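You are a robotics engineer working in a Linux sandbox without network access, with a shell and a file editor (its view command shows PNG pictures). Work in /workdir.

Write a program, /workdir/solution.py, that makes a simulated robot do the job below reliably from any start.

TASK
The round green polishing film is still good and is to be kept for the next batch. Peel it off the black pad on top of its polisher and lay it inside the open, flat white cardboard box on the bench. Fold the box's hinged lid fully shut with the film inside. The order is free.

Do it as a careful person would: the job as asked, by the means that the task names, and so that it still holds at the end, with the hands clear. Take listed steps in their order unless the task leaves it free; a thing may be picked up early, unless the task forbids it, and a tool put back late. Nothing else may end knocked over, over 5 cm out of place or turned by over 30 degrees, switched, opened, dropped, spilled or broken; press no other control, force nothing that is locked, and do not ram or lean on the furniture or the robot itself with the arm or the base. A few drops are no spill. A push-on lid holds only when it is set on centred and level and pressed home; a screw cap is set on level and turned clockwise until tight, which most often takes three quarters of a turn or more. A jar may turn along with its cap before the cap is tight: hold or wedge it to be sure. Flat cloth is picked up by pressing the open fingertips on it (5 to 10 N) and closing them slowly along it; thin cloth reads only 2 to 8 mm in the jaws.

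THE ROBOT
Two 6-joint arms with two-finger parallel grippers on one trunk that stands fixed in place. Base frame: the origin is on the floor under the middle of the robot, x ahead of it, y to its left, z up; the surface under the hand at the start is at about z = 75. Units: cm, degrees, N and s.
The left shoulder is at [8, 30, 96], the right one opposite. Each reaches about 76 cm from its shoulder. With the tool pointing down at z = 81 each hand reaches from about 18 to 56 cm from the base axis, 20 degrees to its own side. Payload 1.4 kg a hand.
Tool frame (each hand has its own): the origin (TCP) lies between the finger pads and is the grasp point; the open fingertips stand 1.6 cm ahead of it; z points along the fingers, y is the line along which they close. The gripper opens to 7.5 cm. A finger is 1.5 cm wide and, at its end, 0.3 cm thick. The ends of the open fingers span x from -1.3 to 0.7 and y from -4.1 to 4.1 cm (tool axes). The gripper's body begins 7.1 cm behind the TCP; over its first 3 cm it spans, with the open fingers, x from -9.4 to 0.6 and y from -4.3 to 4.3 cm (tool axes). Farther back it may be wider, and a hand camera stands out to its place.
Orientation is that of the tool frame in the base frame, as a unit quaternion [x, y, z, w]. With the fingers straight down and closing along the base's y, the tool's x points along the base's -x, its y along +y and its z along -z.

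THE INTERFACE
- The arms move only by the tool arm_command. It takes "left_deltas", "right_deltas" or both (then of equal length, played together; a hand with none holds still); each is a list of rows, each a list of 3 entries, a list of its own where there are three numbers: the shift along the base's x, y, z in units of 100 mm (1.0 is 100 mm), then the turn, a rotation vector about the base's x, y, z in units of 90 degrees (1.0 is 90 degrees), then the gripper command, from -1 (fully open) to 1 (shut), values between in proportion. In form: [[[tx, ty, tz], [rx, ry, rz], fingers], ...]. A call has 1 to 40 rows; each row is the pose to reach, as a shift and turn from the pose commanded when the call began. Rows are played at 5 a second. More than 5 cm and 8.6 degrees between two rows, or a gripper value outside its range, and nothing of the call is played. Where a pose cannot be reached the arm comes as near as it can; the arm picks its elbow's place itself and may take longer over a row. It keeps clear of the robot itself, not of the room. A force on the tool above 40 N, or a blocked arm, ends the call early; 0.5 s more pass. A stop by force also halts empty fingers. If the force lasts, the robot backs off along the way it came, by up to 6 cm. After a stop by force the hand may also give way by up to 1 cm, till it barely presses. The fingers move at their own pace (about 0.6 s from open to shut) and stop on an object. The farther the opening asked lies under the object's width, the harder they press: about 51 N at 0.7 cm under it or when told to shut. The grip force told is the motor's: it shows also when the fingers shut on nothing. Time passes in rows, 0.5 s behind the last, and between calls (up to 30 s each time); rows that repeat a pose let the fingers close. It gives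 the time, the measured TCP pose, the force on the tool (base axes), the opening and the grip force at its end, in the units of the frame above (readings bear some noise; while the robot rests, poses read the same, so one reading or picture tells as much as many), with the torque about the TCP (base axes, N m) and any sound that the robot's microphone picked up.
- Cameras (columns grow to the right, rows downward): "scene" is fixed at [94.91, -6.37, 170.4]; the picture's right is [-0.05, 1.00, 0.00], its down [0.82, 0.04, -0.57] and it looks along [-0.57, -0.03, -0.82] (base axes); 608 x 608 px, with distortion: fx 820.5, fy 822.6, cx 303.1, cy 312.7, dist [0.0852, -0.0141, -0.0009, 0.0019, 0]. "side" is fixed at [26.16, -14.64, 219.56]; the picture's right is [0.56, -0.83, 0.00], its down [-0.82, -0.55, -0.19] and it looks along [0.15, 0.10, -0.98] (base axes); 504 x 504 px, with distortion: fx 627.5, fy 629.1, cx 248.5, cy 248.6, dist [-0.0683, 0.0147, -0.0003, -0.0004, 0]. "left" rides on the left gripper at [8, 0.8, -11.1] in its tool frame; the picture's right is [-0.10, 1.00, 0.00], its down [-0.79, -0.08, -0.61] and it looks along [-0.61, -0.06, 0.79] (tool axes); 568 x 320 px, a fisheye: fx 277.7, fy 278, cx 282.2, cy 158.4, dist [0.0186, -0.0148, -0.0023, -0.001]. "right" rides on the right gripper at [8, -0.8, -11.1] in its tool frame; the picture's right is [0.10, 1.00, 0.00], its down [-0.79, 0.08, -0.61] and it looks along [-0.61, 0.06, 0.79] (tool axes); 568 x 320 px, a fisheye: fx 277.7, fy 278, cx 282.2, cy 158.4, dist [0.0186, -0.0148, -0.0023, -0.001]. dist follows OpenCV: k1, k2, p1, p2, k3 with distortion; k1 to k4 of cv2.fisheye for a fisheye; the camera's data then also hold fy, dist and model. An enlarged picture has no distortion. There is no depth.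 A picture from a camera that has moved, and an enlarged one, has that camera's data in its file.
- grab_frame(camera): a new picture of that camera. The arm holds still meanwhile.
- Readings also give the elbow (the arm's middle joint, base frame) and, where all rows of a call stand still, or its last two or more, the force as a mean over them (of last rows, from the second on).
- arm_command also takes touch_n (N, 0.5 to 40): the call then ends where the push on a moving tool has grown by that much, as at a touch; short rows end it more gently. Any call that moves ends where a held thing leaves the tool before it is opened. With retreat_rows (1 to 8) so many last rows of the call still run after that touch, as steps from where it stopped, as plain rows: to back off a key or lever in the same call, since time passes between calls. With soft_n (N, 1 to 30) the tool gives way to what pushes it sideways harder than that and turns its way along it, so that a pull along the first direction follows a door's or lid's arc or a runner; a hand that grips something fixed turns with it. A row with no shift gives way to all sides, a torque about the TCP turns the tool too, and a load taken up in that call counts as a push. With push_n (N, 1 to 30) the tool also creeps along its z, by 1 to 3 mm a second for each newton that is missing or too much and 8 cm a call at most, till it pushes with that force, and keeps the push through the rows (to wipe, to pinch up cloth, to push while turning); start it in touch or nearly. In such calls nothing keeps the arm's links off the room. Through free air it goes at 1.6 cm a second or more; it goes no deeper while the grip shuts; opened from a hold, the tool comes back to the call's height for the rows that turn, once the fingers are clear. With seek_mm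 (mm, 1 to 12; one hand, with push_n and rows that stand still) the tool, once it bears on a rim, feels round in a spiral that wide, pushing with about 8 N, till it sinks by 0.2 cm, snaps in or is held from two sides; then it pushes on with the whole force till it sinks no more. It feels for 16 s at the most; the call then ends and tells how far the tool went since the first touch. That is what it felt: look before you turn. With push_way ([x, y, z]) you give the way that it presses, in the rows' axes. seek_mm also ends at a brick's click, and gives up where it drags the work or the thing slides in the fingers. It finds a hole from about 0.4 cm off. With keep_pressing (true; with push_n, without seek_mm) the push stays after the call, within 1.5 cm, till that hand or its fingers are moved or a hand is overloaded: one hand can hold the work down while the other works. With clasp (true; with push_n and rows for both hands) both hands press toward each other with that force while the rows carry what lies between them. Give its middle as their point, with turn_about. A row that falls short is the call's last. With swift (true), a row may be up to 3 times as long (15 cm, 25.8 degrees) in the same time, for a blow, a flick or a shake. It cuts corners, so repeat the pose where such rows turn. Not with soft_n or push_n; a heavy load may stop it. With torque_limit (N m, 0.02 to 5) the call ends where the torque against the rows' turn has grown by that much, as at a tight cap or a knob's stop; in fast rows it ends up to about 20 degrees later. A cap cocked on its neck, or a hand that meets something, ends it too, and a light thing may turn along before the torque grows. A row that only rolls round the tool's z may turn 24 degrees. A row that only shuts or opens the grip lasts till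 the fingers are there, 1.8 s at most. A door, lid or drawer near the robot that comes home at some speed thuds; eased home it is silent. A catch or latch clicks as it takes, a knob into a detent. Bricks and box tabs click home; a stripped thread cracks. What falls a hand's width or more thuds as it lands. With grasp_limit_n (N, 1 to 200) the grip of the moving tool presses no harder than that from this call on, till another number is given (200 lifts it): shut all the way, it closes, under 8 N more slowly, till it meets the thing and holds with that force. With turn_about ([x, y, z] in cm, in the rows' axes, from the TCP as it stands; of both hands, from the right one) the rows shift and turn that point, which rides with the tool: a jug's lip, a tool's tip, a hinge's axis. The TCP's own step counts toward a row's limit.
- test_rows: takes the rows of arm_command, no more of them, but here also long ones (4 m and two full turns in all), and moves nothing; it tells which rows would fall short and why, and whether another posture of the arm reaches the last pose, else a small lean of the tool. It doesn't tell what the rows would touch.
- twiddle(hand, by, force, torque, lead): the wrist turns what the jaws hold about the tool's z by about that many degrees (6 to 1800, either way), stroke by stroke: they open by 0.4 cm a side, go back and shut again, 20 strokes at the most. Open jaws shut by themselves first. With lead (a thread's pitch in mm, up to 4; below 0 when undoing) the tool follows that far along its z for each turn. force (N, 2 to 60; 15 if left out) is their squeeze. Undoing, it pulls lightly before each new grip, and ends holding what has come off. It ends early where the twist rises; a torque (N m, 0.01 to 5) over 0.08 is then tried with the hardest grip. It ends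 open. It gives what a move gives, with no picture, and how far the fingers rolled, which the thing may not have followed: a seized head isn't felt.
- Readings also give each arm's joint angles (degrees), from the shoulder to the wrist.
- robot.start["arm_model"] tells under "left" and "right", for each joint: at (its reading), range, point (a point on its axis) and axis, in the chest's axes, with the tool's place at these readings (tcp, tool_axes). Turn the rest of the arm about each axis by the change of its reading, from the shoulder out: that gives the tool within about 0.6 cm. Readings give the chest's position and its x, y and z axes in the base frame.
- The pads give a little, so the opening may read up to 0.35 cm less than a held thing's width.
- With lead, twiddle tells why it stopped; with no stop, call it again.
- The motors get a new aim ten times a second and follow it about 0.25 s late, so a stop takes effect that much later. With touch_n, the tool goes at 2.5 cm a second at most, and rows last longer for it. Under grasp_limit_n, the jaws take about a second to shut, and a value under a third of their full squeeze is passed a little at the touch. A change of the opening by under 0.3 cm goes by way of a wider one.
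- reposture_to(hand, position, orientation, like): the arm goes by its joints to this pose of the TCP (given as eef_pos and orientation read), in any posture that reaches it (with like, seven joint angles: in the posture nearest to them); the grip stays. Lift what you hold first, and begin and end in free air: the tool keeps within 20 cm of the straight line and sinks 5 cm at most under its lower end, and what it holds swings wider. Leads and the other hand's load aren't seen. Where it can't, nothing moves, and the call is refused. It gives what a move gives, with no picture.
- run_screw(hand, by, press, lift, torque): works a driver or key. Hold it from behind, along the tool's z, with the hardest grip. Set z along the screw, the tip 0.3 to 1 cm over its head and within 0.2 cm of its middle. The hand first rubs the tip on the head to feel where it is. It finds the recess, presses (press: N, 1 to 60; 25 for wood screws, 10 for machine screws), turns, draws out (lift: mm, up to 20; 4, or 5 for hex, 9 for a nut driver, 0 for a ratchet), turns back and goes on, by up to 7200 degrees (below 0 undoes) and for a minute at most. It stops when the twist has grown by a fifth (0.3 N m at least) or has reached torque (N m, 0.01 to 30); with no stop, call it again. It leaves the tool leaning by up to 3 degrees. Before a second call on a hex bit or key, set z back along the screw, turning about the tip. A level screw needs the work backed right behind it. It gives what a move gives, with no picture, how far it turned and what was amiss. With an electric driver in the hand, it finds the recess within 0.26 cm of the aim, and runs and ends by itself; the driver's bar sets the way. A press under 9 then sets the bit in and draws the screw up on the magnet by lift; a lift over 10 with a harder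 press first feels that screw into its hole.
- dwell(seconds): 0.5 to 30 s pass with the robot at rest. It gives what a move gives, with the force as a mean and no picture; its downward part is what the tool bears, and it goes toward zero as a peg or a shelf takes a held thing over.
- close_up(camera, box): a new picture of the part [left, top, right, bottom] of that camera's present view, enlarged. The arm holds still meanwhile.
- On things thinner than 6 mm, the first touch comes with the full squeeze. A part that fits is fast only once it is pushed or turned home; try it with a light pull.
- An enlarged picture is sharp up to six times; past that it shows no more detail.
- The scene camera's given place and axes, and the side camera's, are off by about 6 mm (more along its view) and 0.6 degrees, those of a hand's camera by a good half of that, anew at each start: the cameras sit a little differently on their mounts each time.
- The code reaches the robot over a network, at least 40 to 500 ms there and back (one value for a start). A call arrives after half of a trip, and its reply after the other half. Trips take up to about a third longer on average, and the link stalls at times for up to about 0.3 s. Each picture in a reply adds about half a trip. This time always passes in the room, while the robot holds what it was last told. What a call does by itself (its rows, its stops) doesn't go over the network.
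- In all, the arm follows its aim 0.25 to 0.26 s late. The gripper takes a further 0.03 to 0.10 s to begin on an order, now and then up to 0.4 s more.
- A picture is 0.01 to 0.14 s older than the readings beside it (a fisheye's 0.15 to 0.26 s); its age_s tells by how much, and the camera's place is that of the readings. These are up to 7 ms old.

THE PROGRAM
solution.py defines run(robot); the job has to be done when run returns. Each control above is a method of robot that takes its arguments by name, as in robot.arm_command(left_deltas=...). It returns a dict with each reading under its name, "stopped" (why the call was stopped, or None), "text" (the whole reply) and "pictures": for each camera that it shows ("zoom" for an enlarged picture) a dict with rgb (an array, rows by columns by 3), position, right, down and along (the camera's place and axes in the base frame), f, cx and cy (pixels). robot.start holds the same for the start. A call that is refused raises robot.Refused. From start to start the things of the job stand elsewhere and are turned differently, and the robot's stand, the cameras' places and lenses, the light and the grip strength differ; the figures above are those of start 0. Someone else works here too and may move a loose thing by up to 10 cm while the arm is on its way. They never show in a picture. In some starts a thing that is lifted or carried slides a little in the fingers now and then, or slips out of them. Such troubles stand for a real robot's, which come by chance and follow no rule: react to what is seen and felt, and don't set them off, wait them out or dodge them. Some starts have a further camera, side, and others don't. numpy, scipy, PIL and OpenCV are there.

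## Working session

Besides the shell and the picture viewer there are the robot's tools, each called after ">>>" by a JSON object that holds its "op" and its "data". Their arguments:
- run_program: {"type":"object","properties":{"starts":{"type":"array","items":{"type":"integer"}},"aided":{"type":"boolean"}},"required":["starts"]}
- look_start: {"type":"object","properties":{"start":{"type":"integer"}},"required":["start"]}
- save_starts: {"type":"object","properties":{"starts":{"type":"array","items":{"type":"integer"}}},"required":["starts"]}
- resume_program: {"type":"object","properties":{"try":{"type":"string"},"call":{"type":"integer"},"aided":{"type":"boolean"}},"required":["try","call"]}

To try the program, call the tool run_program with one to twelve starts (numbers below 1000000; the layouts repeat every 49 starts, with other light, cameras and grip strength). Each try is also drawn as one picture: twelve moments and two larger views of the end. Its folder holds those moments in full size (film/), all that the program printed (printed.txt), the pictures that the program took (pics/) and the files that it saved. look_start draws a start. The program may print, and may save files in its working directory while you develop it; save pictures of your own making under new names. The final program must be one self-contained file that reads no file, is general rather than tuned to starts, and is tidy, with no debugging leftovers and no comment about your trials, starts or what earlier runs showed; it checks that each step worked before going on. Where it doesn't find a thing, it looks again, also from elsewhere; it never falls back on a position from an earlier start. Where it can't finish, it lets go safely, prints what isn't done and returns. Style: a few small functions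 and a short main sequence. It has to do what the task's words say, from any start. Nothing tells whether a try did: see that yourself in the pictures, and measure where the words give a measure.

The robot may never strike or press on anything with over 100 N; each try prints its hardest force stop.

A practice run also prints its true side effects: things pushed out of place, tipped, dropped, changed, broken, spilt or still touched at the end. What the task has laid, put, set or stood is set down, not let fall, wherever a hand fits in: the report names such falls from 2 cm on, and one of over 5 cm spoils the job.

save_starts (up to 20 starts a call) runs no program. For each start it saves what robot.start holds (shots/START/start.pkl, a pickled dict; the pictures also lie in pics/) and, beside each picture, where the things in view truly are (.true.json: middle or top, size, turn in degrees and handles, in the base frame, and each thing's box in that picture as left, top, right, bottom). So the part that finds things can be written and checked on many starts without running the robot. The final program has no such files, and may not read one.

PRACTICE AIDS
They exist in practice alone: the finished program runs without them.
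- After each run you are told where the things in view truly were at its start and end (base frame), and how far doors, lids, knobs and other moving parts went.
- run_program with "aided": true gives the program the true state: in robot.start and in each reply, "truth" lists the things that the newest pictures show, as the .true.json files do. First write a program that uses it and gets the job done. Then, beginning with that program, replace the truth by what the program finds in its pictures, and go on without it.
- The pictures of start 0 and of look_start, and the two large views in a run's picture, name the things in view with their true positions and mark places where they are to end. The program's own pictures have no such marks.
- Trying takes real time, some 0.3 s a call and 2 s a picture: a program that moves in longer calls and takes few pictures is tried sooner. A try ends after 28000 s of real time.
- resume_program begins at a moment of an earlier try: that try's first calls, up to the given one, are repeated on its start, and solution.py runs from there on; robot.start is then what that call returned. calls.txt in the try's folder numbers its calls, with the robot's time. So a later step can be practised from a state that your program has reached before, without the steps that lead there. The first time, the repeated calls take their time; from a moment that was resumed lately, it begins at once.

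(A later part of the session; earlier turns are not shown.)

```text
truly, at the end (base frame, cm): polishing film middle [42.8, 0.7, 75.4]; lapping film box middle [42.4, 0.8, 75.7], turned 2.0 degrees; film box lid middle [42.4, 0.7, 76.5], turned to -0.0 degrees (shut 0.0, open 125.0); front left clamp lever middle [61.4, 13.6, 104.3], turned to 0.0 degrees (shut 0.0, open 115.0); mode key middle [56.1, 8.7, 87.0], slid to -0.0 (shut 0.0, open 0.1); up key middle [56.0, 6.5, 87.0], slid to -0.0 (shut 0.0, open 0.1); down key middle [56.0, 4.2, 87.0], slid to -0.0 (shut 0.0, open 0.1); jog key middle [56.0, 2.0, 87.0], slid to -0.0 (shut 0.0, open 0.1); bottle cap middle [56.3, 21.7, 90.2], turned -70.0 degrees; clear key middle [55.9, -0.3, 87.0], slid to -0.0 (shut 0.0, open 0.1); start key middle [55.9, -2.5, 87.0], slid to -0.0 (shut 0.0, open 0.1); front right clamp lever middle [61.9, -7.9, 104.3], turned to 0.0 degrees (shut 0.0, open 115.0); rubber polishing pad middle [71.8, 3.1, 101.6], turned -90.0 degrees; platen middle [71.8, 3.1, 100.8], turned to -0.0 degrees (shut 0.0, open 360.0); water bottle middle [56.3, 21.7, 82.8], turned -70.0 degrees; second fibre polisher middle [68.6, 2.8, 91.2], turned -91.0 degrees
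truly, parts that move: film box lid turns from 0 (shut) to 125 (open) degrees: 125 at the start, -0 to 125 on the way, -0 at the end; mains switch turns from -12 (shut) to 12 (open) degrees: 12 at the start, 12 to 12 on the way, 12 at the end; start key slides from 0 (shut) to 1 (open) mm: -0 at the start, -0 to -0 on the way, -0 at the end; clear key slides from 0 (shut) to 1 (open) mm: -0 at the start, -0 to -0 on the way, -0 at the end; jog key slides from 0 (shut) to 1 (open) mm: -0 at the start, -0 to -0 on the way, -0 at the end; mode key slides from 0 (shut) to 1 (open) mm: -0 at the start, -0 to -0 on the way, -0 at the end; down key slides from 0 (shut) to 1 (open) mm: -0 at the start, -0 to -0 on the way, -0 at the end; front right clamp lever turns from 0 (shut) to 115 (open) degrees: 112 at the start, 0 to 112 on the way, 0 at the end
Done: the film lies in the box and the lid is shut.

start 136: the program ran to its end; ended at 197 s after 91 calls; force stops 0; side effects: none; picture: runs/038_start136/film.png
truly, at the start (base frame, cm): polishing film middle [71.8, -6.9, 101.9]; lapping film box middle [43.6, -9.5, 75.7], turned 105.0 degrees; film box lid middle [32.9, -12.3, 82.3], turned to 125.0 degrees (shut 0.0, open 125.0); start key middle [55.4, 36.2, 87.0], slid to -0.0 (shut 0.0, open 0.1); waste water tub middle [51.0, -38.5, 80.0], turned -90.0 degrees; mains switch middle [53.4, 33.4, 78.5], turned to 12.0 degrees (shut -12.0, open 12.0); short-tailed cable coil middle [37.4, 42.3, 76.1], turned -90.0 degrees; clear key middle [55.4, 38.4, 87.0], slid to -0.0 (shut 0.0, open 0.1); jog key middle [55.4, 40.6, 87.0], slid to -0.0 (shut 0.0, open 0.1); down key middle [55.4, 42.9, 87.0], slid to -0.0 (shut 0.0, open 0.1);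 up key middle [55.4, 45.1, 87.0], slid to -0.0 (shut 0.0, open 0.1); mains switch middle [53.9, -15.2, 78.5], turned to 12.0 degrees (shut -12.0, open 12.0); mode key middle [55.4, 47.4, 87.0], slid to -0.0 (shut 0.0, open 0.1); start key middle [55.9, -12.5, 87.0], slid to -0.0 (shut 0.0, open 0.1); masking tape roll middle [59.4, 22.3, 76.0], turned -60.0 degrees; bottle cap middle [56.3, 11.7, 90.2], turned -70.0 degrees
truly, at the end (base frame, cm): polishing film middle [44.2, -9.6, 75.4]; lapping film box middle [43.8, -9.4, 75.7], turned 104.0 degrees; film box lid middle [43.9, -9.4, 76.5], turned to -0.0 degrees (shut 0.0, open 125.0); front right clamp lever middle [61.9, -17.9, 104.3], turned to 0.0 degrees (shut 0.0, open 115.0); start key middle [55.9, -12.5, 87.0], slid to -0.0 (shut 0.0, open 0.1); clear key middle [55.9, -10.3, 87.0], slid to -0.0 (shut 0.0, open 0.1); jog key middle [56.0, -8.0, 87.0], slid to -0.0 (shut 0.0, open 0.1); down key middle [56.0, -5.8, 87.0], slid to -0.0 (shut 0.0, open 0.1); up key middle [56.0, -3.5, 87.0], slid to -0.0 (shut 0.0, open 0.1); mode key middle [56.1, -1.3, 87.0], slid to -0.0 (shut 0.0, open 0.1); front left clamp lever middle [61.4, 3.6, 104.3], turned to 0.0 degrees (shut 0.0, open 115.0); platen crank middle [71.1, -7.2, 100.0], turned to 0.0 degrees (shut 0.0, open 360.0); rubber polishing pad middle [71.8, -6.9, 101.6], turned -90.0 degrees; platen middle [71.8, -6.9, 100.8], turned to -0.0 degrees (shut 0.0, open 360.0); mains switch middle [53.9, -15.2, 78.5], turned to 12.0 degrees (shut -12.0, open 12.0); second fibre polisher middle [68.6, -7.2, 91.2], turned -91.0 degrees
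truly, parts that move: film box lid turns from 0 (shut) to 125 (open) degrees: 125 at the start, -0 to 125 on the way, -0 at the end; start key slides from 0 (shut) to 1 (open) mm: -0 at the start, -0 to -0 on the way, -0 at the end; mains switch turns from -12 (shut) to 12 (open) degrees: 12 at the start, 12 to 12 on the way, 12 at the end; clear key slides from 0 (shut) to 1 (open) mm: -0 at the start, -0 to -0 on the way, -0 at the end; jog key slides from 0 (shut) to 1 (open) mm: -0 at the start, -0 to -0 on the way, -0 at the end; down key slides from 0 (shut) to 1 (open) mm: -0 at the start, -0 to -0 on the way, -0 at the end; up key slides from 0 (shut) to 1 (open) mm: -0 at the start, -0 to -0 on the way, -0 at the end; mains switch turns from -12 (shut) to 12 (open) degrees: 12 at the start, 12 to 12 on the way, 12 at the end
Done: the film lies in the box and the lid is shut.

start 137: the program ran to its end; ended at 211 s after 93 calls; force stops 0; side effects: none; picture: runs/038_start137/film.png
truly, at the start (base frame, cm): polishing film middle [71.8, -6.9, 101.9]; lapping film box middle [42.5, -7.3, 75.7], turned 168.0 degrees; film box lid middle [40.2, -18.1, 82.3], turned to 125.0 degrees (shut 0.0, open 125.0); start key middle [55.4, 36.2, 87.0], slid to -0.0 (shut 0.0, open 0.1); mains switch middle [53.4, 33.4, 78.5], turned to 12.0 degrees (shut -12.0, open 12.0); waste water tub middle [51.0, -38.5, 80.0], turned -90.0 degrees; short-tailed cable coil middle [37.4, 42.3, 76.1], turned -90.0 degrees; mains switch middle [53.9, -15.2, 78.5], turned to 12.0 degrees (shut -12.0, open 12.0); mode key middle [55.4, 47.4, 87.0], slid to -0.0 (shut 0.0, open 0.1); start key middle [55.9, -12.5, 87.0], slid to -0.0 (shut 0.0, open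 0.1); masking tape roll middle [59.4, 22.3, 76.0], turned -60.0 degrees; bottle cap middle [56.3, 11.7, 90.2], turned -70.0 degrees; clear key middle [55.9, -10.3, 87.0], slid to -0.0 (shut 0.0, open 0.1); front right clamp lever middle [59.7, 32.4, 104.3], turned to 112.0 degrees (shut 0.0, open 115.0); water bottle middle [56.3, 11.7, 82.8], turned -70.0 degrees; cable tail middle [52.1, 50.4, 77.2]
truly, at the end (base frame, cm): polishing film middle [43.0, -7.3, 75.4]; lapping film box middle [42.8, -6.9, 75.7], turned 168.0 degrees; film box lid middle [42.8, -6.8, 76.5], turned to -0.0 degrees (shut 0.0, open 125.0); front right clamp lever middle [61.9, -17.9, 104.3], turned to 0.0 degrees (shut 0.0, open 115.0); start key middle [55.9, -12.5, 87.0], slid to -0.0 (shut 0.0, open 0.1); clear key middle [55.9, -10.3, 87.0], slid to -0.0 (shut 0.0, open 0.1); jog key middle [56.0, -8.0, 87.0], slid to -0.0 (shut 0.0, open 0.1); down key middle [56.0, -5.8, 87.0], slid to -0.0 (shut 0.0, open 0.1); up key middle [56.0, -3.5, 87.0], slid to -0.0 (shut 0.0, open 0.1); mode key middle [56.1, -1.3, 87.0], slid to -0.0 (shut 0.0, open 0.1); front left clamp lever middle [61.4, 3.6, 104.3], turned to 0.0 degrees (shut 0.0, open 115.0); platen crank middle [71.1, -7.2, 100.0], turned to 0.0 degrees (shut 0.0, open 360.0); mains switch middle [53.9, -15.2, 78.5], turned to 12.0 degrees (shut -12.0, open 12.0); rubber polishing pad middle [71.7, -6.9, 101.6], turned -90.0 degrees; platen middle [71.8, -6.9, 100.8], turned to -0.0 degrees (shut 0.0, open 360.0); second fibre polisher middle [68.6, -7.2, 91.2], turned -91.0 degrees
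truly, parts that move: film box lid turns from 0 (shut) to 125 (open) degrees: 125 at the start, -0 to 125 on the way, -0 at the end; start key slides from 0 (shut) to 1 (open) mm: -0 at the start, -0 to -0 on the way, -0 at the end; mains switch turns from -12 (shut) to 12 (open) degrees: 12 at the start, 12 to 12 on the way, 12 at the end; mains switch turns from -12 (shut) to 12 (open) degrees: 12 at the start, 12 to 12 on the way, 12 at the end; mode key slides from 0 (shut) to 1 (open) mm: -0 at the start, -0 to -0 on the way, -0 at the end; clear key slides from 0 (shut) to 1 (open) mm: -0 at the start, -0 to -0 on the way, -0 at the end; front right clamp lever turns from 0 (shut) to 115 (open) degrees: 112 at the start, 0 to 112 on the way, 0 at the end; jog key slides from 0 (shut) to 1 (open) mm: -0 at the start, -0 to -0 on the way, -0 at the end
Done: the film lies in the box and the lid is shut.

start 140: the program ran to its end; ended at 190 s after 92 calls; force stops 0; side effects: none; picture: runs/038_start140/film.png
truly, at the start (base frame, cm): polishing film middle [71.8, -6.9, 101.9]; lapping film box middle [42.9, -18.5, 75.7], turned 18.0 degrees; film box lid middle [39.4, -8.0, 82.3], turned to 125.0 degrees (shut 0.0, open 125.0); start key middle [55.4, 36.2, 87.0], slid to -0.0 (shut 0.0, open 0.1); waste water tub middle [51.0, -38.5, 80.0], turned -90.0 degrees; short-tailed cable coil middle [37.4, 42.3, 76.1], turned -90.0 degrees; mains switch middle [53.4, 33.4, 78.5], turned to 12.0 degrees (shut -12.0, open 12.0); clear key middle [55.4, 38.4, 87.0], slid to -0.0 (shut 0.0, open 0.1); jog key middle [55.4, 40.6, 87.0], slid to -0.0 (shut 0.0, open 0.1); down key middle [55.4, 42.9, 87.0], slid to -0.0 (shut 0.0,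 open 0.1); up key middle [55.4, 45.1, 87.0], slid to -0.0 (shut 0.0, open 0.1); mains switch middle [53.9, -15.2, 78.5], turned to 12.0 degrees (shut -12.0, open 12.0); mode key middle [55.4, 47.4, 87.0], slid to -0.0 (shut 0.0, open 0.1); start key middle [55.9, -12.5, 87.0], slid to -0.0 (shut 0.0, open 0.1); masking tape roll middle [59.4, 22.3, 76.0], turned -60.0 degrees; bottle cap middle [56.3, 11.7, 90.2], turned -70.0 degrees
truly, at the end (base frame, cm): polishing film middle [43.5, -18.2, 75.4]; lapping film box middle [43.3, -18.6, 75.7], turned 18.0 degrees; film box lid middle [43.3, -18.7, 76.5], turned to -0.0 degrees (shut 0.0, open 125.0); front right clamp lever middle [61.9, -17.9, 104.3], turned to 0.0 degrees (shut 0.0, open 115.0); start key middle [55.9, -12.5, 87.0], slid to -0.0 (shut 0.0, open 0.1); clear key middle [55.9, -10.3, 87.0], slid to -0.0 (shut 0.0, open 0.1); jog key middle [56.0, -8.0, 87.0], slid to -0.0 (shut 0.0, open 0.1); waste water tub middle [51.0, -38.5, 80.0], turned -90.0 degrees; down key middle [56.0, -5.8, 87.0], slid to -0.0 (shut 0.0, open 0.1); mains switch middle [53.9, -15.2, 78.5], turned to 12.0 degrees (shut -12.0, open 12.0); up key middle [56.0, -3.5, 87.0], slid to -0.0 (shut 0.0, open 0.1); platen crank middle [71.1, -7.2, 100.0], turned to 0.0 degrees (shut 0.0, open 360.0); mode key middle [56.1, -1.3, 87.0], slid to -0.0 (shut 0.0, open 0.1); rubber polishing pad middle [71.8, -7.0, 101.6], turned -90.0 degrees; platen middle [71.8, -6.9, 100.8], turned to -0.0 degrees (shut 0.0, open 360.0); bottle cap middle [66.0, -50.5, 90.2], turned -70.0 degrees
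truly, parts that move: film box lid turns from 0 (shut) to 125 (open) degrees: 125 at the start, -0 to 125 on the way, -0 at the end; start key slides from 0 (shut) to 1 (open) mm: -0 at the start, -0 to -0 on the way, -0 at the end; mains switch turns from -12 (shut) to 12 (open) degrees: 12 at the start, 12 to 12 on the way, 12 at the end; clear key slides from 0 (shut) to 1 (open) mm: -0 at the start, -0 to -0 on the way, -0 at the end; jog key slides from 0 (shut) to 1 (open) mm: -0 at the start, -0 to -0 on the way, -0 at the end; down key slides from 0 (shut) to 1 (open) mm: -0 at the start, -0 to -0 on the way, -0 at the end; up key slides from 0 (shut) to 1 (open) mm: -0 at the start, -0 to -0 on the way, -0 at the end; mains switch turns from -12 (shut) to 12 (open) degrees: 12 at the start, 12 to 12 on the way, 12 at the end
Done: the film lies in the box and the lid is shut.

start 141: the program ran to its end; ended at 316 s after 141 calls; force stops 0; side effects: none; picture: runs/038_start141/film.png
truly, at the start (base frame, cm): polishing film middle [71.8, 3.1, 101.9]; lapping film box middle [42.2, -4.1, 75.7], turned 173.0 degrees; film box lid middle [40.8, -15.1, 82.3], turned to 125.0 degrees (shut 0.0, open 125.0); waste water tub middle [51.0, -28.5, 80.0], turned -90.0 degrees; bottle cap middle [56.3, 21.7, 90.2], turned -70.0 degrees; water bottle middle [56.3, 21.7, 82.8], turned -70.0 degrees; mains switch middle [53.4, 43.4, 78.5], turned to 12.0 degrees (shut -12.0, open 12.0); start key middle [55.4, 46.2, 87.0], slid to -0.0 (shut 0.0, open 0.1); masking tape roll middle [59.4, 32.3, 76.0], turned -60.0 degrees; clear key middle [55.4, 48.4, 87.0], slid to -0.0 (shut 0.0, open 0.1); short-tailed cable coil middle [37.4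, 52.3, 76.1], turned -90.0 degrees; jog key middle [55.4, 50.6, 87.0], slid to -0.0 (shut 0.0, open 0.1); mode key middle [56.1, 8.7, 87.0], slid to -0.0 (shut 0.0, open 0.1); down key middle [55.4, 52.9, 87.0], slid to -0.0 (shut 0.0, open 0.1); front right clamp lever middle [59.7, 42.4, 104.3], turned to 112.0 degrees (shut 0.0, open 115.0); bottle cap middle [66.0, -40.5, 90.2], turned -70.0 degrees
truly, at the end (base frame, cm): polishing film middle [42.6, -3.9, 75.4]; lapping film box middle [42.4, -3.9, 75.7], turned 172.0 degrees; film box lid middle [42.4, -3.8, 76.5], turned to -0.0 degrees (shut 0.0, open 125.0); front right clamp lever middle [61.9, -7.9, 104.3], turned to 0.0 degrees (shut 0.0, open 115.0); start key middle [55.9, -2.5, 87.0], slid to -0.0 (shut 0.0, open 0.1); clear key middle [55.9, -0.3, 87.0], slid to -0.0 (shut 0.0, open 0.1); jog key middle [56.0, 2.0, 87.0], slid to -0.0 (shut 0.0, open 0.1); down key middle [56.0, 4.2, 87.0], slid to -0.0 (shut 0.0, open 0.1); up key middle [56.0, 6.5, 87.0], slid to -0.0 (shut 0.0, open 0.1); mains switch middle [53.9, -5.2, 78.5], turned to 12.0 degrees (shut -12.0, open 12.0); mode key middle [56.1, 8.7, 87.0], slid to -0.0 (shut 0.0, open 0.1); front left clamp lever middle [61.4, 13.6, 104.3], turned to 0.0 degrees (shut 0.0, open 115.0); rubber polishing pad middle [71.8, 3.1, 101.6], turned -90.0 degrees; platen middle [71.8, 3.1, 100.8], turned to -0.0 degrees (shut 0.0, open 360.0); waste water tub middle [51.0, -28.5, 80.0], turned -90.0 degrees; second fibre polisher middle [68.6, 2.8, 91.2], turned -91.0 degrees
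truly, parts that move: film box lid turns from 0 (shut) to 125 (open) degrees: 125 at the start, -0 to 125 on the way, -0 at the end; mains switch turns from -12 (shut) to 12 (open) degrees: 12 at the start, 12 to 12 on the way, 12 at the end; start key slides from 0 (shut) to 1 (open) mm: -0 at the start, -0 to -0 on the way, -0 at the end; clear key slides from 0 (shut) to 1 (open) mm: -0 at the start, -0 to -0 on the way, -0 at the end; jog key slides from 0 (shut) to 1 (open) mm: -0 at the start, -0 to -0 on the way, -0 at the end; mode key slides from 0 (shut) to 1 (open) mm: -0 at the start, -0 to -0 on the way, -0 at the end; down key slides from 0 (shut) to 1 (open) mm: -0 at the start, -0 to -0 on the way, -0 at the end; front right clamp lever turns from 0 (shut) to 115 (open) degrees: 112 at the start, 0 to 112 on the way, 0 at the end
Done: the film lies in the box and the lid is shut.

start 143: the program ran to its end; ended at 198 s after 89 calls; force stops 0; side effects: none; picture: runs/038_start143/film.png
truly, at the start (base frame, cm): polishing film middle [61.8, 3.1, 101.9]; lapping film box middle [33.0, 11.3, 75.7], turned -9.0 degrees; film box lid middle [34.8, 22.2, 82.3], turned to 125.0 degrees (shut 0.0, open 125.0); waste water tub middle [41.0, -28.5, 80.0], turned -90.0 degrees; bottle cap middle [46.3, 21.7, 90.2], turned -70.0 degrees; water bottle middle [46.3, 21.7, 82.8], turned -70.0 degrees; masking tape roll middle [49.4, 32.3, 76.0], turned -60.0 degrees; mains switch middle [43.4, 43.4, 78.5], turned to 12.0 degrees (shut -12.0, open 12.0); start key middle [45.4, 46.2, 87.0], slid to -0.0 (shut 0.0, open 0.1); clear key middle [45.4, 48.4, 87.0], slid to -0.0 (shut 0.0, open 0.1); bottle cap middle [56.0, -40.5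, 90.2], turned -70.0 degrees; water bottle middle [56.0, -40.5, 82.8], turned -70.0 degrees; jog key middle [45.4, 50.6, 87.0], slid to -0.0 (shut 0.0, open 0.1); mode key middle [46.1, 8.7, 87.0], slid to -0.0 (shut 0.0, open 0.1); front right clamp lever middle [49.7, 42.4, 104.3], turned to 112.0 degrees (shut 0.0, open 115.0); down key middle [45.4, 52.9, 87.0], slid to -0.0 (shut 0.0, open 0.1)
truly, at the end (base frame, cm): polishing film middle [33.8, 10.3, 75.4]; lapping film box middle [33.6, 10.7, 75.7], turned -9.0 degrees; film box lid middle [33.6, 10.6, 76.5], turned to -0.0 degrees (shut 0.0, open 125.0); front left clamp lever middle [51.4, 13.6, 104.3], turned to 0.0 degrees (shut 0.0, open 115.0); bottle cap middle [46.3, 21.7, 90.2], turned -70.0 degrees; mode key middle [46.1, 8.7, 87.0], slid to -0.0 (shut 0.0, open 0.1); up key middle [46.0, 6.5, 87.0], slid to -0.0 (shut 0.0, open 0.1); down key middle [46.0, 4.2, 87.0], slid to -0.0 (shut 0.0, open 0.1); water bottle middle [46.3, 21.7, 82.8], turned -70.0 degrees; jog key middle [46.0, 2.0, 87.0], slid to -0.0 (shut 0.0, open 0.1); clear key middle [45.9, -0.3, 87.0], slid to -0.0 (shut 0.0, open 0.1); front right clamp lever middle [49.7, 42.4, 104.3], turned to 112.0 degrees (shut 0.0, open 115.0); start key middle [45.9, -2.5, 87.0], slid to -0.0 (shut 0.0, open 0.1); rubber polishing pad middle [61.8, 3.1, 101.6], turned -90.0 degrees; platen middle [61.8, 3.1, 100.8], turned to -0.0 degrees (shut 0.0, open 360.0); front right clamp lever middle [51.9, -7.9, 104.3], turned to 0.0 degrees (shut 0.0, open 115.0)
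truly, parts that move: film box lid turns from 0 (shut) to 125 (open) degrees: 125 at the start, -0 to 125 on the way, -0 at the end; mains switch turns from -12 (shut) to 12 (open) degrees: 12 at the start, 12 to 12 on the way, 12 at the end; start key slides from 0 (shut) to 1 (open) mm: -0 at the start, -0 to -0 on the way, -0 at the end; clear key slides from 0 (shut) to 1 (open) mm: -0 at the start, -0 to -0 on the way, -0 at the end; jog key slides from 0 (shut) to 1 (open) mm: -0 at the start, -0 to -0 on the way, -0 at the end; mode key slides from 0 (shut) to 1 (open) mm: -0 at the start, -0 to -0 on the way, -0 at the end; front right clamp lever turns from 0 (shut) to 115 (open) degrees: 112 at the start, 0 to 112 on the way, 112 at the end; down key slides from 0 (shut) to 1 (open) mm: -0 at the start, -0 to -0 on the way, -0 at the end
Done: the film lies in the box and the lid is shut.

start 146: the program ran to its end; ended at 234 s after 97 calls; force stops 0; side effects: none; picture: runs/038_start146/film.png
truly, at the start (base frame, cm): polishing film middle [61.8, -6.9, 101.9]; lapping film box middle [30.6, -8.3, 75.7], turned -2.0 degrees; film box lid middle [31.1, 2.8, 82.3], turned to 125.0 degrees (shut 0.0, open 125.0); waste water tub middle [41.0, -38.5, 80.0], turned -90.0 degrees; start key middle [45.4, 36.2, 87.0], slid to -0.0 (shut 0.0, open 0.1); mains switch middle [43.4, 33.4, 78.5], turned to 12.0 degrees (shut -12.0, open 12.0); short-tailed cable coil middle [27.4, 42.3, 76.1], turned -90.0 degrees; mains switch middle [43.9, -15.2, 78.5], turned to 12.0 degrees (shut -12.0, open 12.0); start key middle [45.9, -12.5, 87.0], slid to -0.0 (shut 0.0, open 0.1); clear key middle [45.9, -10.3, 87.0], slid to -0.0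 (shut 0.0, open 0.1); jog key middle [46.0, -8.0, 87.0], slid to -0.0 (shut 0.0, open 0.1); mode key middle [45.4, 47.4, 87.0], slid to -0.0 (shut 0.0, open 0.1); front right clamp lever middle [51.9, -17.9, 104.3], turned to 0.0 degrees (shut 0.0, open 115.0); masking tape roll middle [49.4, 22.3, 76.0], turned -60.0 degrees; bottle cap middle [46.3, 11.7, 90.2], turned -70.0 degrees; front right clamp lever middle [49.7, 32.4, 104.3], turned to 112.0 degrees (shut 0.0, open 115.0)
truly, at the end (base frame, cm): polishing film middle [31.0, -8.7, 75.4]; lapping film box middle [30.8, -8.7, 75.7], turned -2.0 degrees; film box lid middle [30.8, -8.8, 76.5], turned to -0.0 degrees (shut 0.0, open 125.0); front left clamp lever middle [51.4, 3.6, 104.3], turned to 0.0 degrees (shut 0.0, open 115.0); mode key middle [46.1, -1.3, 87.0], slid to -0.0 (shut 0.0, open 0.1); up key middle [46.0, -3.5, 87.0], slid to -0.0 (shut 0.0, open 0.1); down key middle [46.0, -5.8, 87.0], slid to -0.0 (shut 0.0, open 0.1); jog key middle [46.0, -8.0, 87.0], slid to -0.0 (shut 0.0, open 0.1); clear key middle [45.9, -10.3, 87.0], slid to -0.0 (shut 0.0, open 0.1); bottle cap middle [46.3, 11.7, 90.2], turned -70.0 degrees; start key middle [45.9, -12.5, 87.0], slid to -0.0 (shut 0.0, open 0.1); front right clamp lever middle [51.9, -17.9, 104.3], turned to 0.0 degrees (shut 0.0, open 115.0); rubber polishing pad middle [61.8, -6.9, 101.6], turned -90.0 degrees; platen middle [61.8, -6.9, 100.8], turned to -0.0 degrees (shut 0.0, open 360.0); water bottle middle [46.3, 11.7, 82.8], turned -70.0 degrees; second fibre polisher middle [58.6, -7.2, 91.2], turned -91.0 degrees
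truly, parts that move: film box lid turns from 0 (shut) to 125 (open) degrees: 125 at the start, -0 to 125 on the way, -0 at the end; start key slides from 0 (shut) to 1 (open) mm: -0 at the start, -0 to -0 on the way, -0 at the end; mains switch turns from -12 (shut) to 12 (open) degrees: 12 at the start, 12 to 12 on the way, 12 at the end; mains switch turns from -12 (shut) to 12 (open) degrees: 12 at the start, 12 to 12 on the way, 12 at the end; clear key slides from 0 (shut) to 1 (open) mm: -0 at the start, -0 to -0 on the way, -0 at the end; jog key slides from 0 (shut) to 1 (open) mm: -0 at the start, -0 to -0 on the way, -0 at the end; mode key slides from 0 (shut) to 1 (open) mm: -0 at the start, -0 to -0 on the way, -0 at the end; front right clamp lever turns from 0 (shut) to 115 (open) degrees: 0 at the start, 0 to 0 on the way, 0 at the end
Done: the film lies in the box and the lid is shut.

start 113: the program ran to its end; ended at 251 s after 109 calls; force stops 0; side effects: none; picture: runs/038_start113/film.png
truly, at the start (base frame, cm): polishing film middle [71.8, -1.9, 101.9]; lapping film box middle [42.8, -10.0, 75.7], turned -27.0 degrees; film box lid middle [47.9, -0.2, 82.3], turned to 124.8 degrees (shut 0.0, open 125.0); waste water tub middle [51.0, -33.5, 80.0], turned -90.0 degrees; mains switch middle [53.4, 38.4, 78.5], turned to 12.0 degrees (shut -12.0, open 12.0); start key middle [55.4, 41.2, 87.0], slid to -0.0 (shut 0.0, open 0.1); clear key middle [55.4, 43.4, 87.0], slid to -0.0 (shut 0.0, open 0.1); bottle cap middle [56.3, 16.7, 90.2], turned -70.0 degrees; short-tailed cable coil middle [37.4, 47.3, 76.1], turned -90.0 degrees; jog key middle [55.4, 45.6, 87.0], slid to -0.0 (shut 0.0, open 0.1); water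 bottle middle [56.3, 16.7, 82.8], turned -70.0 degrees; masking tape roll middle [59.4, 27.3, 76.0], turned -60.0 degrees; down key middle [55.4, 47.9, 87.0], slid to -0.0 (shut 0.0, open 0.1); up key middle [55.4, 50.1, 87.0], slid to -0.0 (shut 0.0, open 0.1); mains switch middle [53.9, -10.2, 78.5], turned to 12.0 degrees (shut -12.0, open 12.0); front right clamp lever middle [59.7, 37.4, 104.3], turned to 112.0 degrees (shut 0.0, open 115.0)
truly, at the end (base frame, cm): polishing film middle [43.4, -10.2, 75.4]; lapping film box middle [42.9, -10.3, 75.7], turned -27.0 degrees; film box lid middle [42.9, -10.4, 76.5], turned to -0.0 degrees (shut 0.0, open 125.0); front left clamp lever middle [61.4, 8.6, 104.3], turned to 0.0 degrees (shut 0.0, open 115.0); mode key middle [56.1, 3.7, 87.0], slid to -0.0 (shut 0.0, open 0.1); up key middle [56.0, 1.5, 87.0], slid to -0.0 (shut 0.0, open 0.1); down key middle [56.0, -0.8, 87.0], slid to -0.0 (shut 0.0, open 0.1); jog key middle [56.0, -3.0, 87.0], slid to -0.0 (shut 0.0, open 0.1); clear key middle [55.9, -5.3, 87.0], slid to -0.0 (shut 0.0, open 0.1); bottle cap middle [56.3, 16.7, 90.2], turned -70.0 degrees; start key middle [55.9, -7.5, 87.0], slid to -0.0 (shut 0.0, open 0.1); front right clamp lever middle [61.9, -12.9, 104.3], turned to 0.0 degrees (shut 0.0, open 115.0); water bottle middle [56.3, 16.7, 82.8], turned -70.0 degrees; rubber polishing pad middle [71.8, -2.0, 101.6], turned -90.0 degrees; platen middle [71.8, -1.9, 100.8], turned to -0.0 degrees (shut 0.0, open 360.0); mains switch middle [53.9, -10.2, 78.5], turned to 12.0 degrees (shut -12.0, open 12.0)
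truly, parts that move: film box lid turns from 0 (shut) to 125 (open) degrees: 124.8 at the start, -0 to 125 on the way, -0 at the end; mains switch turns from -12 (shut) to 12 (open) degrees: 12 at the start, 12 to 12 on the way, 12 at the end; start key slides from 0 (shut) to 1 (open) mm: -0 at the start, -0 to -0 on the way, -0 at the end; clear key slides from 0 (shut) to 1 (open) mm: -0 at the start, -0 to -0 on the way, -0 at the end; jog key slides from 0 (shut) to 1 (open) mm: -0 at the start, -0 to -0 on the way, -0 at the end; down key slides from 0 (shut) to 1 (open) mm: -0 at the start, -0 to -0 on the way, -0 at the end; up key slides from 0 (shut) to 1 (open) mm: -0 at the start, -0 to -0 on the way, -0 at the end; mains switch turns from -12 (shut) to 12 (open) degrees: 12 at the start, 12 to 12 on the way, 12 at the end
Done: the film lies in the box and the lid is shut.

start 114: the program ran to its end; ended at 252 s after 114 calls; force stops 0; side effects: none; picture: runs/038_start114/film.png
truly, at the start (base frame, cm): polishing film middle [76.9, 24.6, 101.9]; lapping film box middle [54.0, 3.7, 75.7], turned 141.0 degrees; film box lid middle [47.0, -4.9, 82.3], turned to 125.0 degrees (shut 0.0, open 125.0); bottle cap middle [52.8, 26.9, 90.2], turned -25.0 degrees; start key middle [34.8, 43.5, 87.0], slid to -0.0 (shut 0.0, open 0.1); water bottle middle [52.8, 26.9, 82.8], turned -25.0 degrees; mains switch middle [35.4, 40.2, 78.5], turned to 12.0 degrees (shut -12.0, open 12.0); masking tape roll middle [47.4, 36.6, 76.0], turned -15.0 degrees; clear key middle [33.2, 45.1, 87.0], slid to -0.0 (shut 0.0, open 0.1); jog key middle [31.6, 46.7, 87.0], slid to -0.0 (shut 0.0, open 0.1); down key middle [30.1, 48.3, 87.0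], slid to -0.0 (shut 0.0, open 0.1); front right clamp lever middle [40.5, 43.9, 104.3], turned to 112.0 degrees (shut 0.0, open 115.0); mode key middle [26.9, 51.4, 87.0], slid to -0.0 (shut 0.0, open 0.1); mode key middle [61.8, 17.5, 87.0], slid to -0.0 (shut 0.0, open 0.1); short-tailed cable coil middle [17.7, 35.1, 76.1], turned -45.0 degrees; rubber polishing pad middle [60.2, 45.6, 81.5], turned -48.0 degrees
truly, at the end (base frame, cm): polishing film middle [54.3, 3.3, 75.6]; lapping film box middle [54.2, 3.7, 75.7], turned 140.0 degrees; film box lid middle [54.2, 3.8, 76.5], turned to -0.0 degrees (shut 0.0, open 125.0); front left clamp lever middle [62.1, 24.8, 104.3], turned to -0.0 degrees (shut 0.0, open 115.0); bottle cap middle [52.8, 26.9, 90.2], turned -25.0 degrees; mode key middle [61.8, 17.5, 87.0], slid to -0.0 (shut 0.0, open 0.1); up key middle [63.3, 15.9, 87.0], slid to -0.0 (shut 0.0, open 0.1); down key middle [64.9, 14.3, 87.0], slid to -0.0 (shut 0.0, open 0.1); jog key middle [66.5, 12.7, 87.0], slid to -0.0 (shut 0.0, open 0.1); water bottle middle [52.8, 26.9, 82.8], turned -25.0 degrees; clear key middle [68.0, 11.1, 87.0], slid to -0.0 (shut 0.0, open 0.1); start key middle [69.6, 9.5, 87.0], slid to -0.0 (shut 0.0, open 0.1); rubber polishing pad middle [76.9, 24.7, 101.6], turned -45.0 degrees; platen middle [76.9, 24.6, 100.8], turned to -0.0 degrees (shut 0.0, open 360.0); front right clamp lever middle [77.6, 9.9, 104.3], turned to 0.0 degrees (shut 0.0, open 115.0); front right clamp lever middle [40.5, 43.9, 104.3], turned to 112.0 degrees (shut 0.0, open 115.0)
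truly, parts that move: film box lid turns from 0 (shut) to 125 (open) degrees: 125 at the start, -0 to 125 on the way, -0 at the end; start key slides from 0 (shut) to 1 (open) mm: -0 at the start, -0 to -0 on the way, -0 at the end; mains switch turns from -12 (shut) to 12 (open) degrees: 12 at the start, 12 to 12 on the way, 12 at the end; clear key slides from 0 (shut) to 1 (open) mm: -0 at the start, -0 to -0 on the way, -0 at the end; jog key slides from 0 (shut) to 1 (open) mm: -0 at the start, -0 to -0 on the way, -0 at the end; down key slides from 0 (shut) to 1 (open) mm: -0 at the start, -0 to -0 on the way, -0 at the end; front right clamp lever turns from 0 (shut) to 115 (open) degrees: 112 at the start, 0 to 112 on the way, 0 at the end; mode key slides from 0 (shut) to 1 (open) mm: -0 at the start, -0 to -0 on the way, -0 at the end
Done: the film lies in the box and the lid is shut.
```

```bash
cd /workdir; python3 dev/sum.py 038 | sed 's/Done: the film lies in the box and the lid is shut.//' | cut -c1-330; echo; grep -E "sight_film ->|slide_film:.*\+|peel_film|sight_filled|draw_film ->|lid_is_shut ->|find_box ->" runs/038_start141/log.txt | cut -c1-190; echo; grep -E "lay_film|let_go|sight_filled|draw_film|fit_film|fit_box|lid_is_shut ->|fit_shut|follow" runs/038_start114/log.txt | tail -32 | cut -c1-190; ls runs/038_start114/pics | grep zoom.png | tail -5
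```

```text
038_start104 r  | sights 4 boxclear 0.6 8 off ['[-0.22  0.11  0.  ]', '[-0.24  0.08  0.  ]'] lid [('[1.  0.1]', '0.77')] cl (1.6, 'peel_film') plans ['3.5/2.9/t72', '9.5/2.1/t72', '5.7/3.3/t10', '5.9/3.1/t25'] box []  
038_start113 rl  | sights 5 boxclear 0.6 8 off ['[ 0.29 -0.34  0.  ]', '[ 0.23 -0.39  0.  ]'] lid [('[ 0.7 -0.4]', '0.79')] cl (1.7, 'peel_film') plans ['3.6/3.3/t77', '7.7/2.2/t72', '9.8/3.2/t30', '7.8/3.0/t35'] box []  
038_start114 l  | sights 5 boxclear 0.51 10 off ['[0.26 0.43 0.  ]', '[0.28 0.44 0.  ]'] lid [('[0.4 0.2]', '0.74')] cl (0.9, 'peel_film') plans ['3.2/2.3/t77', '3.9/1.7/t66', '6.0/2.4/t40', '4.3/2.6/t35'] box []  
038_start130 l  | sights 4 boxclear 0.6 8 off ['[-0.24 -0.21  0.  ]', '[-0.27 -0.17  0.  ]'] lid [('[ 0.  -0.5]', '0.79')] cl (1.7, 'peel_film') plans ['5.1/2.9/t72', '8.2/1.9/t72', '5.3/3.3/t10', '4.4/3.5/t25'] box []  
038_start131 r  | sights 4 boxclear 0.58 8 off ['[-0.26 -0.05  0.  ]', '[-0.29 -0.08  0.  ]'] lid [('[1.  0.4]', '0.77')] cl (1.2, 'peel_film') plans ['3.1/2.9/t72', '8.4/1.6/t78', '5.1/3.2/t10', '6.0/3.6/t25'] box []  
038_start134 l  | sights 5 boxclear 0.5 8 off ['[-0.05 -0.34  0.  ]', '[-0.08 -0.33  0.  ]'] lid [('[-0.2  1.7]', '0.76')] cl (1.7, 'peel_film') plans ['2.9/3.4/t72', '8.9/2.2/t72', '7.6/3.3/t30', '8.1/2.9/t25'] box []  
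038_start136 r  | sights 4 boxclear 0.58 8 off ['[-0.28  0.24  0.  ]', '[-0.33  0.15  0.  ]'] lid [('[-1.6  0. ]', '0.73')] cl (1.3, 'peel_film') plans ['3.9/2.9/t72', '8.1/1.8/t72', '5.2/3.2/t10', '6.3/3.8/t25'] box []  
038_start137 r  | sights 4 boxclear 0.57 8 off ['[0.34 0.32 0.  ]', '[0.3  0.29 0.  ]'] lid [('[-1.2 -0.9]', '0.73')] cl (1.6, 'fold_lid') plans ['2.9/2.9/t72', '2.2/2.2/t72', '9.0/3.2/t30', '9.4/2.9/t35'] box []  
038_start140 r  | sights 4 boxclear 0.59 8 off ['[ 0.35 -0.33  0.  ]', '[ 0.37 -0.34  0.  ]'] lid [('[0.4 1. ]', '0.75')] cl (1.2, 'peel_film') plans ['3.1/2.9/t72', '8.6/1.9/t72', '4.4/3.3/t30', '4.5/3.7/t25'] box []  
038_start141 lr  | sights 7 boxclear 0.56 8 off ['[-0.07  0.3   0.  ]', '[-0.11  0.3   0.  ]'] lid [('[-1.1 -1.7]', '0.75')] cl (1.6, 'peel_film') plans ['3.8/3.4/t72', '8.7/2.2/t72', '8.4/3.3/t30', '3.7/3.4/t25'] box []  
038_start143 l  | sights 4 boxclear 0.5 8 off ['[-0.32 -0.34  0.  ]', '[-0.4  -0.31  0.  ]'] lid [('[0.4 0.6]', '0.76')] cl (1.8, 'fold_lid') plans ['6.6/3.4/t66', '11.0/2.6/t66', '7.0/3.2/t30', '5.9/3.0/t35'] box []  
038_start146 rl  | sights 4 boxclear 0.56 8 off ['[-0.05 -0.31  0.  ]', '[-0.04 -0.29  0.  ]'] lid [('[-0.7  0. ]', '0.78')] cl (1.8, 'peel_film') plans ['7.6/3.4/t66', '10.2/2.0/t72', '8.3/3.1/t20', '8.7/3.3/t25'] box []  

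   #16 find_box -> <[42.2  -4.33 75.  ] yaw -98.6 tilt [0. 0.]> 
   #20 sight_film -> <[ 72.25   3.23 102.09] yaw 0.4 tilt [-0.1 -0.3]> 
   #23 sight_film -> <[ 72.01   3.22 102.07] yaw 0.3 tilt [ 0.1 -0.2]> 
#27 slide_film:637+ l t 59.7 cmd [ 66.23   3.2  103.13] lag [-0.2  -0.01  0.94] dR [-0.6 -0.6  0.1] w 0.02 F [ 0.2 -1.   1.9] cl 3.4 el 42
#28 slide_film:637+ l t 60.8 cmd [ 66.23   3.2  102.77] lag [-0.18 -0.04  1.  ] dR [-0.6 -0.6  0.1] w 0.02 F [ 0.1 -0.4  2. ] cl 3.4 el 43
#29 slide_film:637+ l t 61.8 cmd [ 66.23   3.2  102.47] lag [-0.16 -0.1   0.93] dR [-0.8 -0.7  0.1] w 0.02 F [ 2.3 -2.   2.7] cl 3.4 el 44
#30 slide_film:637+ l t 62.9 cmd [ 66.23   3.2  102.1 ] lag [-0.04 -0.16  1.28] dR [-1.1 -1.4  0.2] w 0.02 F [ 1.6 -1.5  3.4] cl 3.4 el 45
   #36 sight_film -> <[ 71.2    3.22 102.14] yaw -0.3 tilt [ 0.  -0.1]> 
#40 slide_film:637+ l t 86.3 cmd [ 66.23   3.2  102.91] lag [-0.13 -0.08  0.52] dR [-0.4 -0.2  0.3] w 0.02 F [-1.8  0.9  0.8] cl 3.4 el 43
#41 slide_film:637+ l t 87.6 cmd [ 66.23   3.2  102.13] lag [ 0.13 -0.2   1.25] dR [-1.2 -1.7  0.4] w 0.02 F [ 3.9 -3.3  3.5] cl 3.4 el 44
   #47 sight_film -> <[ 70.21   3.37 102.12] yaw -0.1 tilt [-0.1  0.1]> 
#51 slide_film:637+ l t 110.8 cmd [ 66.23   3.2  103.07] lag [-0.17 -0.07  0.7 ] dR [-0.4 -0.2  0.3] w 0.02 F [ 1.7 -1.5  2.3] cl 3.4 el 42
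#52 slide_film:637+ l t 111.9 cmd [ 66.23   3.2  102.47] lag [-0.09 -0.11  0.99] dR [-0.6 -0.7  0.3] w 0.02 F [ 5.5 -3.4  3.2] cl 3.4 el 44
#53 slide_film:637+ l t 113.0 cmd [ 66.23   3.2  102.16] lag [-0.01 -0.17  1.22] dR [-0.8 -1.1  0.3] w 0.02 F [ 2.7 -0.9  2.6] cl 3.4 el 45
   #59 sight_film -> <[ 68.9    3.66 102.1 ] yaw 0.4 tilt [-0.2  0.1]> 
#63 slide_film:637+ l t 136.2 cmd [ 66.23   3.2  103.12] lag [-0.17 -0.08  0.92] dR [-0.4 -0.6  0.4] w 0.02 F [-0.2 -1.6  2. ] cl 3.4 el 42
#64 slide_film:637+ l t 137.4 cmd [ 66.23   3.2  102.74] lag [-0.17 -0.09  1.02] dR [-0.4 -0.6  0.4] w 0.02 F [-0.1  0.6  1.6] cl 3.4 el 43
#65 slide_film:637+ l t 138.3 cmd [ 66.23   3.2  102.46] lag [-0.13 -0.08  1.03] dR [-0.5 -0.6  0.2] w 0.02 F [-0.6 -0.8  2.4] cl 3.4 el 44
#66 slide_film:637+ l t 139.3 cmd [ 66.23   3.2  102.19] lag [-0.05 -0.15  1.21] dR [-0.8 -1.   0.4] w 0.02 F [-1.8 -0.4  1.9] cl 3.4 el 45
   #72 sight_film -> <[ 67.93   3.98 102.12] yaw -0.3 tilt [-0.6  0.2]> 
#73 peel_film:661 l t 154.8 cmd [ 53.79   6.81 112.76] lag [ 0.27  0.01 -0.5 ] dR [0.  0.7 0.2] w 0.02 F [ 5.9 -4.6  1.8] cl 8.4 el 63
#74 peel_film:662 l t 157.0 cmd [ 57.22   6.12 106.76] lag [-0.29 -0.06  0.47] dR [-0.3 -0.1  0.2] w 0.02 F [-4.7  3.3  0.1] cl 5.2 el 81
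   #76 sight_film -> <[ 68.23   3.72 102.01] yaw 0.2 tilt [-1.1  0. ]> 
#77 peel_film:665+ l t 160.8 cmd [ 58.99   5.57 102.66] lag [-0.16 -0.11  0.45] dR [-0.1 -0.   0.4] w 2.19 F [-2.6  1.   1. ] cl 3.6 el 83
#78 peel_film:665+ l t 161.8 cmd [ 59.15   5.68 102.21] lag [-0.08 -0.05  0.78] dR [-0.7 -0.5  0.5] w 2.19 F [-0.6 -0.8  0.9] cl 3.2 el 84
#79 peel_film:665+ l t 162.7 cmd [ 59.07   5.62 101.87] lag [-0.01 -0.08  0.93] dR [-0.8 -1.   0.3] w 2.19 F [ 0.1 -0.9  2.3] cl 3.2 el 84
#80 peel_film:665+ l t 163.6 cmd [ 59.     5.65 101.72] lag [-0.   -0.04  0.75] dR [-0.7 -0.9  0.1] w 2.19 F [-1.4  0.9  0.2] cl 3.2 el 84
#81 peel_film:666+ l t 165.8 cmd [ 61.93   4.98 102.66] lag [-0.13 -0.02  0.37] dR [-0.3 -0.3 -0. ] w 2.19 F [-4.8  2.8 -3. ] cl 2.0 el 74
#82 peel_film:666+ l t 166.8 cmd [ 62.06   5.   102.29] lag [-0.21 -0.09  0.53] dR [-0.4 -0.6  0. ] w 2.19 F [-8.8  5.9 -0.9] cl 1.7 el 74
#83 peel_film:666+ l t 167.7 cmd [ 62.14   5.08 102.13] lag [-0.22 -0.17  0.45] dR [-0.4 -0.7  0. ] w 2.19 F [-4.1  2.3 -0.5] cl 1.6 el 74
#84 peel_film:668 l t 169.7 cmd [ 62.14   5.08 102.13] lag [-0.23 -0.15  0.41] dR [-0.2 -0.5  0.1] w 0.13 F [-3.9  2.2  0.3] cl 2.6 el 74
#85 peel_film:670 l t 172.2 cmd [ 62.14   5.08 106.13] lag [ 0.08 -0.11 -1.22] dR [0.6 0.7 0.1] w 0.13 F [ 0.3 -0.1 -2.2] cl 3.0 el 68
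#86 peel_film:671 l t 175.2 cmd [ 53.79   6.81 112.76] lag [ 0.38 -0.22 -0.25] dR [ 0.1 -0.1 -0.1] w 0.13 F [ 6.  -2.7  1.7] cl 4.8 el 70
   #86 peel_film -> [ 68.23   3.72 102.01] [0.05 1.5  6.28] 
   #91 find_box -> <[42.16 -4.13 75.02] yaw -98.0 tilt [0. 0.]> 
   #119 sight_filled_box -> <[42.16 -4.27 75.07] yaw -97.9 tilt [ 0.6 -0.2]> [-0.07  0.3   0.  ] 
   #130 sight_filled_box -> <[42.42 -3.34 75.29] yaw -96.0 tilt [-0.7 -0.6]> [-0.11  0.3   0.  ] 
   #141 lid_is_shut -> True 

   fit_film -> <[ 72.97  26.94 101.94] yaw -0.7 tilt [-0.9  0.5]> clear 0.68 [0.69 0.66 0.69 0.69]
   fit_film -> <[ 73.27  26.68 101.67] yaw -0.5 tilt [-0.7  0.7]> clear 0.60 [0.66 0.65 0.41 0.67]
   #74 fit_box -> <[53.8   3.46 74.8 ] yaw 50.8 tilt [-0.1 -0.4]> clear 0.58 [0.62 0.69 0.6  0.43] 
#75 lay_film:708 l t 160.7 cmd [51.53  5.22 92.43] lag [0.22 0.13 0.7 ] dR [-0.5 -0.3  0.7] w 0.16 F [0.4 0.  2.1] cl 5.2 el 82
#76 lay_film:710+ l t 163.9 cmd [51.53  5.22 86.43] lag [0.2  0.05 0.68] dR [-0.5 -0.3  0.7] w 0.16 F [-0.8  0.5  1.7] cl 4.8 el 90
#77 lay_film:710+ l t 165.0 cmd [51.33  5.17 85.74] lag [0.28 0.03 0.65] dR [-0.8 -0.3  0.8] w 0.16 F [ 0.3 -1.4  1.9] cl 4.7 el 95
   #79 fit_box -> <[53.65  3.1  74.95] yaw -129.4 tilt [-0.6  0.3]> clear 0.60 [0.25 0.62 0.8  0.74] 
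#80 lay_film:710+ l t 167.1 cmd [51.3   4.92 84.52] lag [0.24 0.14 0.66] dR [-0.3 -0.3  0.4] w 0.16 F [-2.   2.3  2.8] cl 4.7 el 96
#81 lay_film:710+ l t 168.1 cmd [51.06  4.79 83.86] lag [ 0.28 -0.01  0.67] dR [-0.6 -0.6  0.5] w 0.16 F [0.  1.1 2.5] cl 4.8 el 97
#82 lay_film:710+ l t 169.0 cmd [51.02  4.94 83.86] lag [ 0.3  -0.06  0.61] dR [-0.8 -0.6  0.5] w 0.16 F [-1.1  1.   1.7] cl 4.8 el 97
   #84 fit_box -> <[53.54  3.2  75.02] yaw -128.8 tilt [-0.6 -0.4]> clear 0.59 [0.22 0.61 0.8  0.74] 
#85 lay_film:710+ l t 171.9 cmd [50.32  5.77 80.87] lag [ 0.22 -0.17  0.6 ] dR [-0.5 -0.2  0.2] w 0.16 F [ 0.2 -1.1  2. ] cl 4.5 el 98
#86 lay_film:710+ l t 173.0 cmd [50.11  5.94 80.27] lag [ 0.23 -0.16  0.64] dR [-0.6 -0.5  0.4] w 0.16 F [-0.6  0.   1.8] cl 4.5 el 102
   #88 fit_box -> <[53.65  3.18 74.78] yaw -129.1 tilt [-0.6  0.5]> clear 0.55 [0.19 0.63 0.79 0.59] 
#89 lay_film:710+ l t 175.5 cmd [49.59  6.35 78.07] lag [ 0.21 -0.19  0.51] dR [-0.4 -0.3  0.3] w 0.16 F [ 0.6 -0.3  2.3] cl 3.0 el 103
#90 lay_film:710+ l t 176.6 cmd [49.38  6.54 77.56] lag [ 0.27 -0.2   0.61] dR [-0.7 -0.4  0.7] w 0.16 F [-0.8  0.3  1.4] cl 2.5 el 105
   #92 fit_box -> <[53.59  3.3  74.9 ] yaw -128.8 tilt [-0.1  0.1]> clear 0.51 [0.26 0.61 0.77 0.41] 
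#93 lay_film:719+ l t 178.5 cmd [49.62  6.43 78.16] lag [-0.1   0.09 -0.06] dR [-0.1  0.3  0.3] w 0.16 F [-2.2  1.7  0.6] cl 2.9 el 105
#94 let_go:696 l t 180.3 cmd [49.62  6.43 78.16] lag [-0.1   0.06 -0.04] dR [-0.   0.1  0.1] w 2.13 F [-1.2  0.3  0.3] cl 2.4 el 105
#95 let_go:697 l t 182.8 cmd [47.86  7.84 80.84] lag [ 0.12 -0.14 -0.31] dR [-0.   0.1  0.3] w 2.13 F [ 4.8 -3.  -3.1] cl 2.7 el 105
#96 let_go:698 l t 185.1 cmd [51.27  5.1  86.48] lag [-0.18  0.29 -0.84] dR [ 0.4  0.7 -0. ] w 2.13 F [-0.1  1.7 -1.7] cl 4.8 el 95
#97 let_go:699 l t 187.0 cmd [51.27  5.1  86.48] lag [-0.16  0.29 -0.81] dR [ 0.3  0.6 -0.1] w 0.02 F [ 0.7 -0.6 -1.1] cl 5.1 el 95
   #97 lay_film -> <[53.53  3.33 74.93] yaw -128.8 tilt [0. 0.]> 
   #99 fit_box -> <[53.33  3.22 75.15] yaw -128.9 tilt [-0.1 -0.3]> clear 0.61 [0.24 0.63 0.81 0.77] 
   fit_film -> <[53.5   2.75 75.87] yaw -129.3 tilt [ 2.9 -1. ]> clear 0.44 [0.29 0.54 0.4  0.53]
   #99 sight_filled_box -> <[53.33  3.22 75.15] yaw -128.9 tilt [-0.1 -0.3]> [0.26 0.43 0.  ] 
   #103 fit_box -> <[53.46  3.81 74.96] yaw -128.5 tilt [-0.1 -0.4]> clear 0.72 [0.62 0.69 0.81 0.76] 
   fit_film -> <[53.63  3.31 75.67] yaw -128.7 tilt [ 2.8 -1. ]> clear 0.51 [0.56 0.53 0.38 0.55]
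   #103 sight_filled_box -> <[53.46  3.81 74.96] yaw -128.5 tilt [-0.1 -0.4]> [0.28 0.44 0.  ] 
   #103 follow_box -> <[53.47  3.8  74.97] yaw -128.5 tilt [0. 0.]> 
   #114 fit_shut_lid -> <[53.64  3.58 76.32] yaw -129.0 tilt [0.4 0.2]> clear 0.74 [0.76 0.67 0.77 0.77] 
   #114 lid_is_shut -> True 
109_zoom.png
114_zoom.png
122_zoom.png
127_zoom.png
141_zoom.png
```

```bash
cd /workdir; python3 -c "
from PIL import Image
F=['runs/038_start114/pics/122_zoom.png','runs/038_start114/pics/127_zoom.png','runs/038_start114/pics/141_zoom.png']
I=[Image.open(f).convert('RGB') for f in F]; print([i.size for i in I])
m=Image.new('RGB',(sum(i.width for i in I),max(i.height for i in I))); x=0
for i in I: m.paste(i,(x,0)); x+=i.width
m.save('/tmp/m.png')"
```

```text
[(568, 568), (568, 568), (568, 568)]
```

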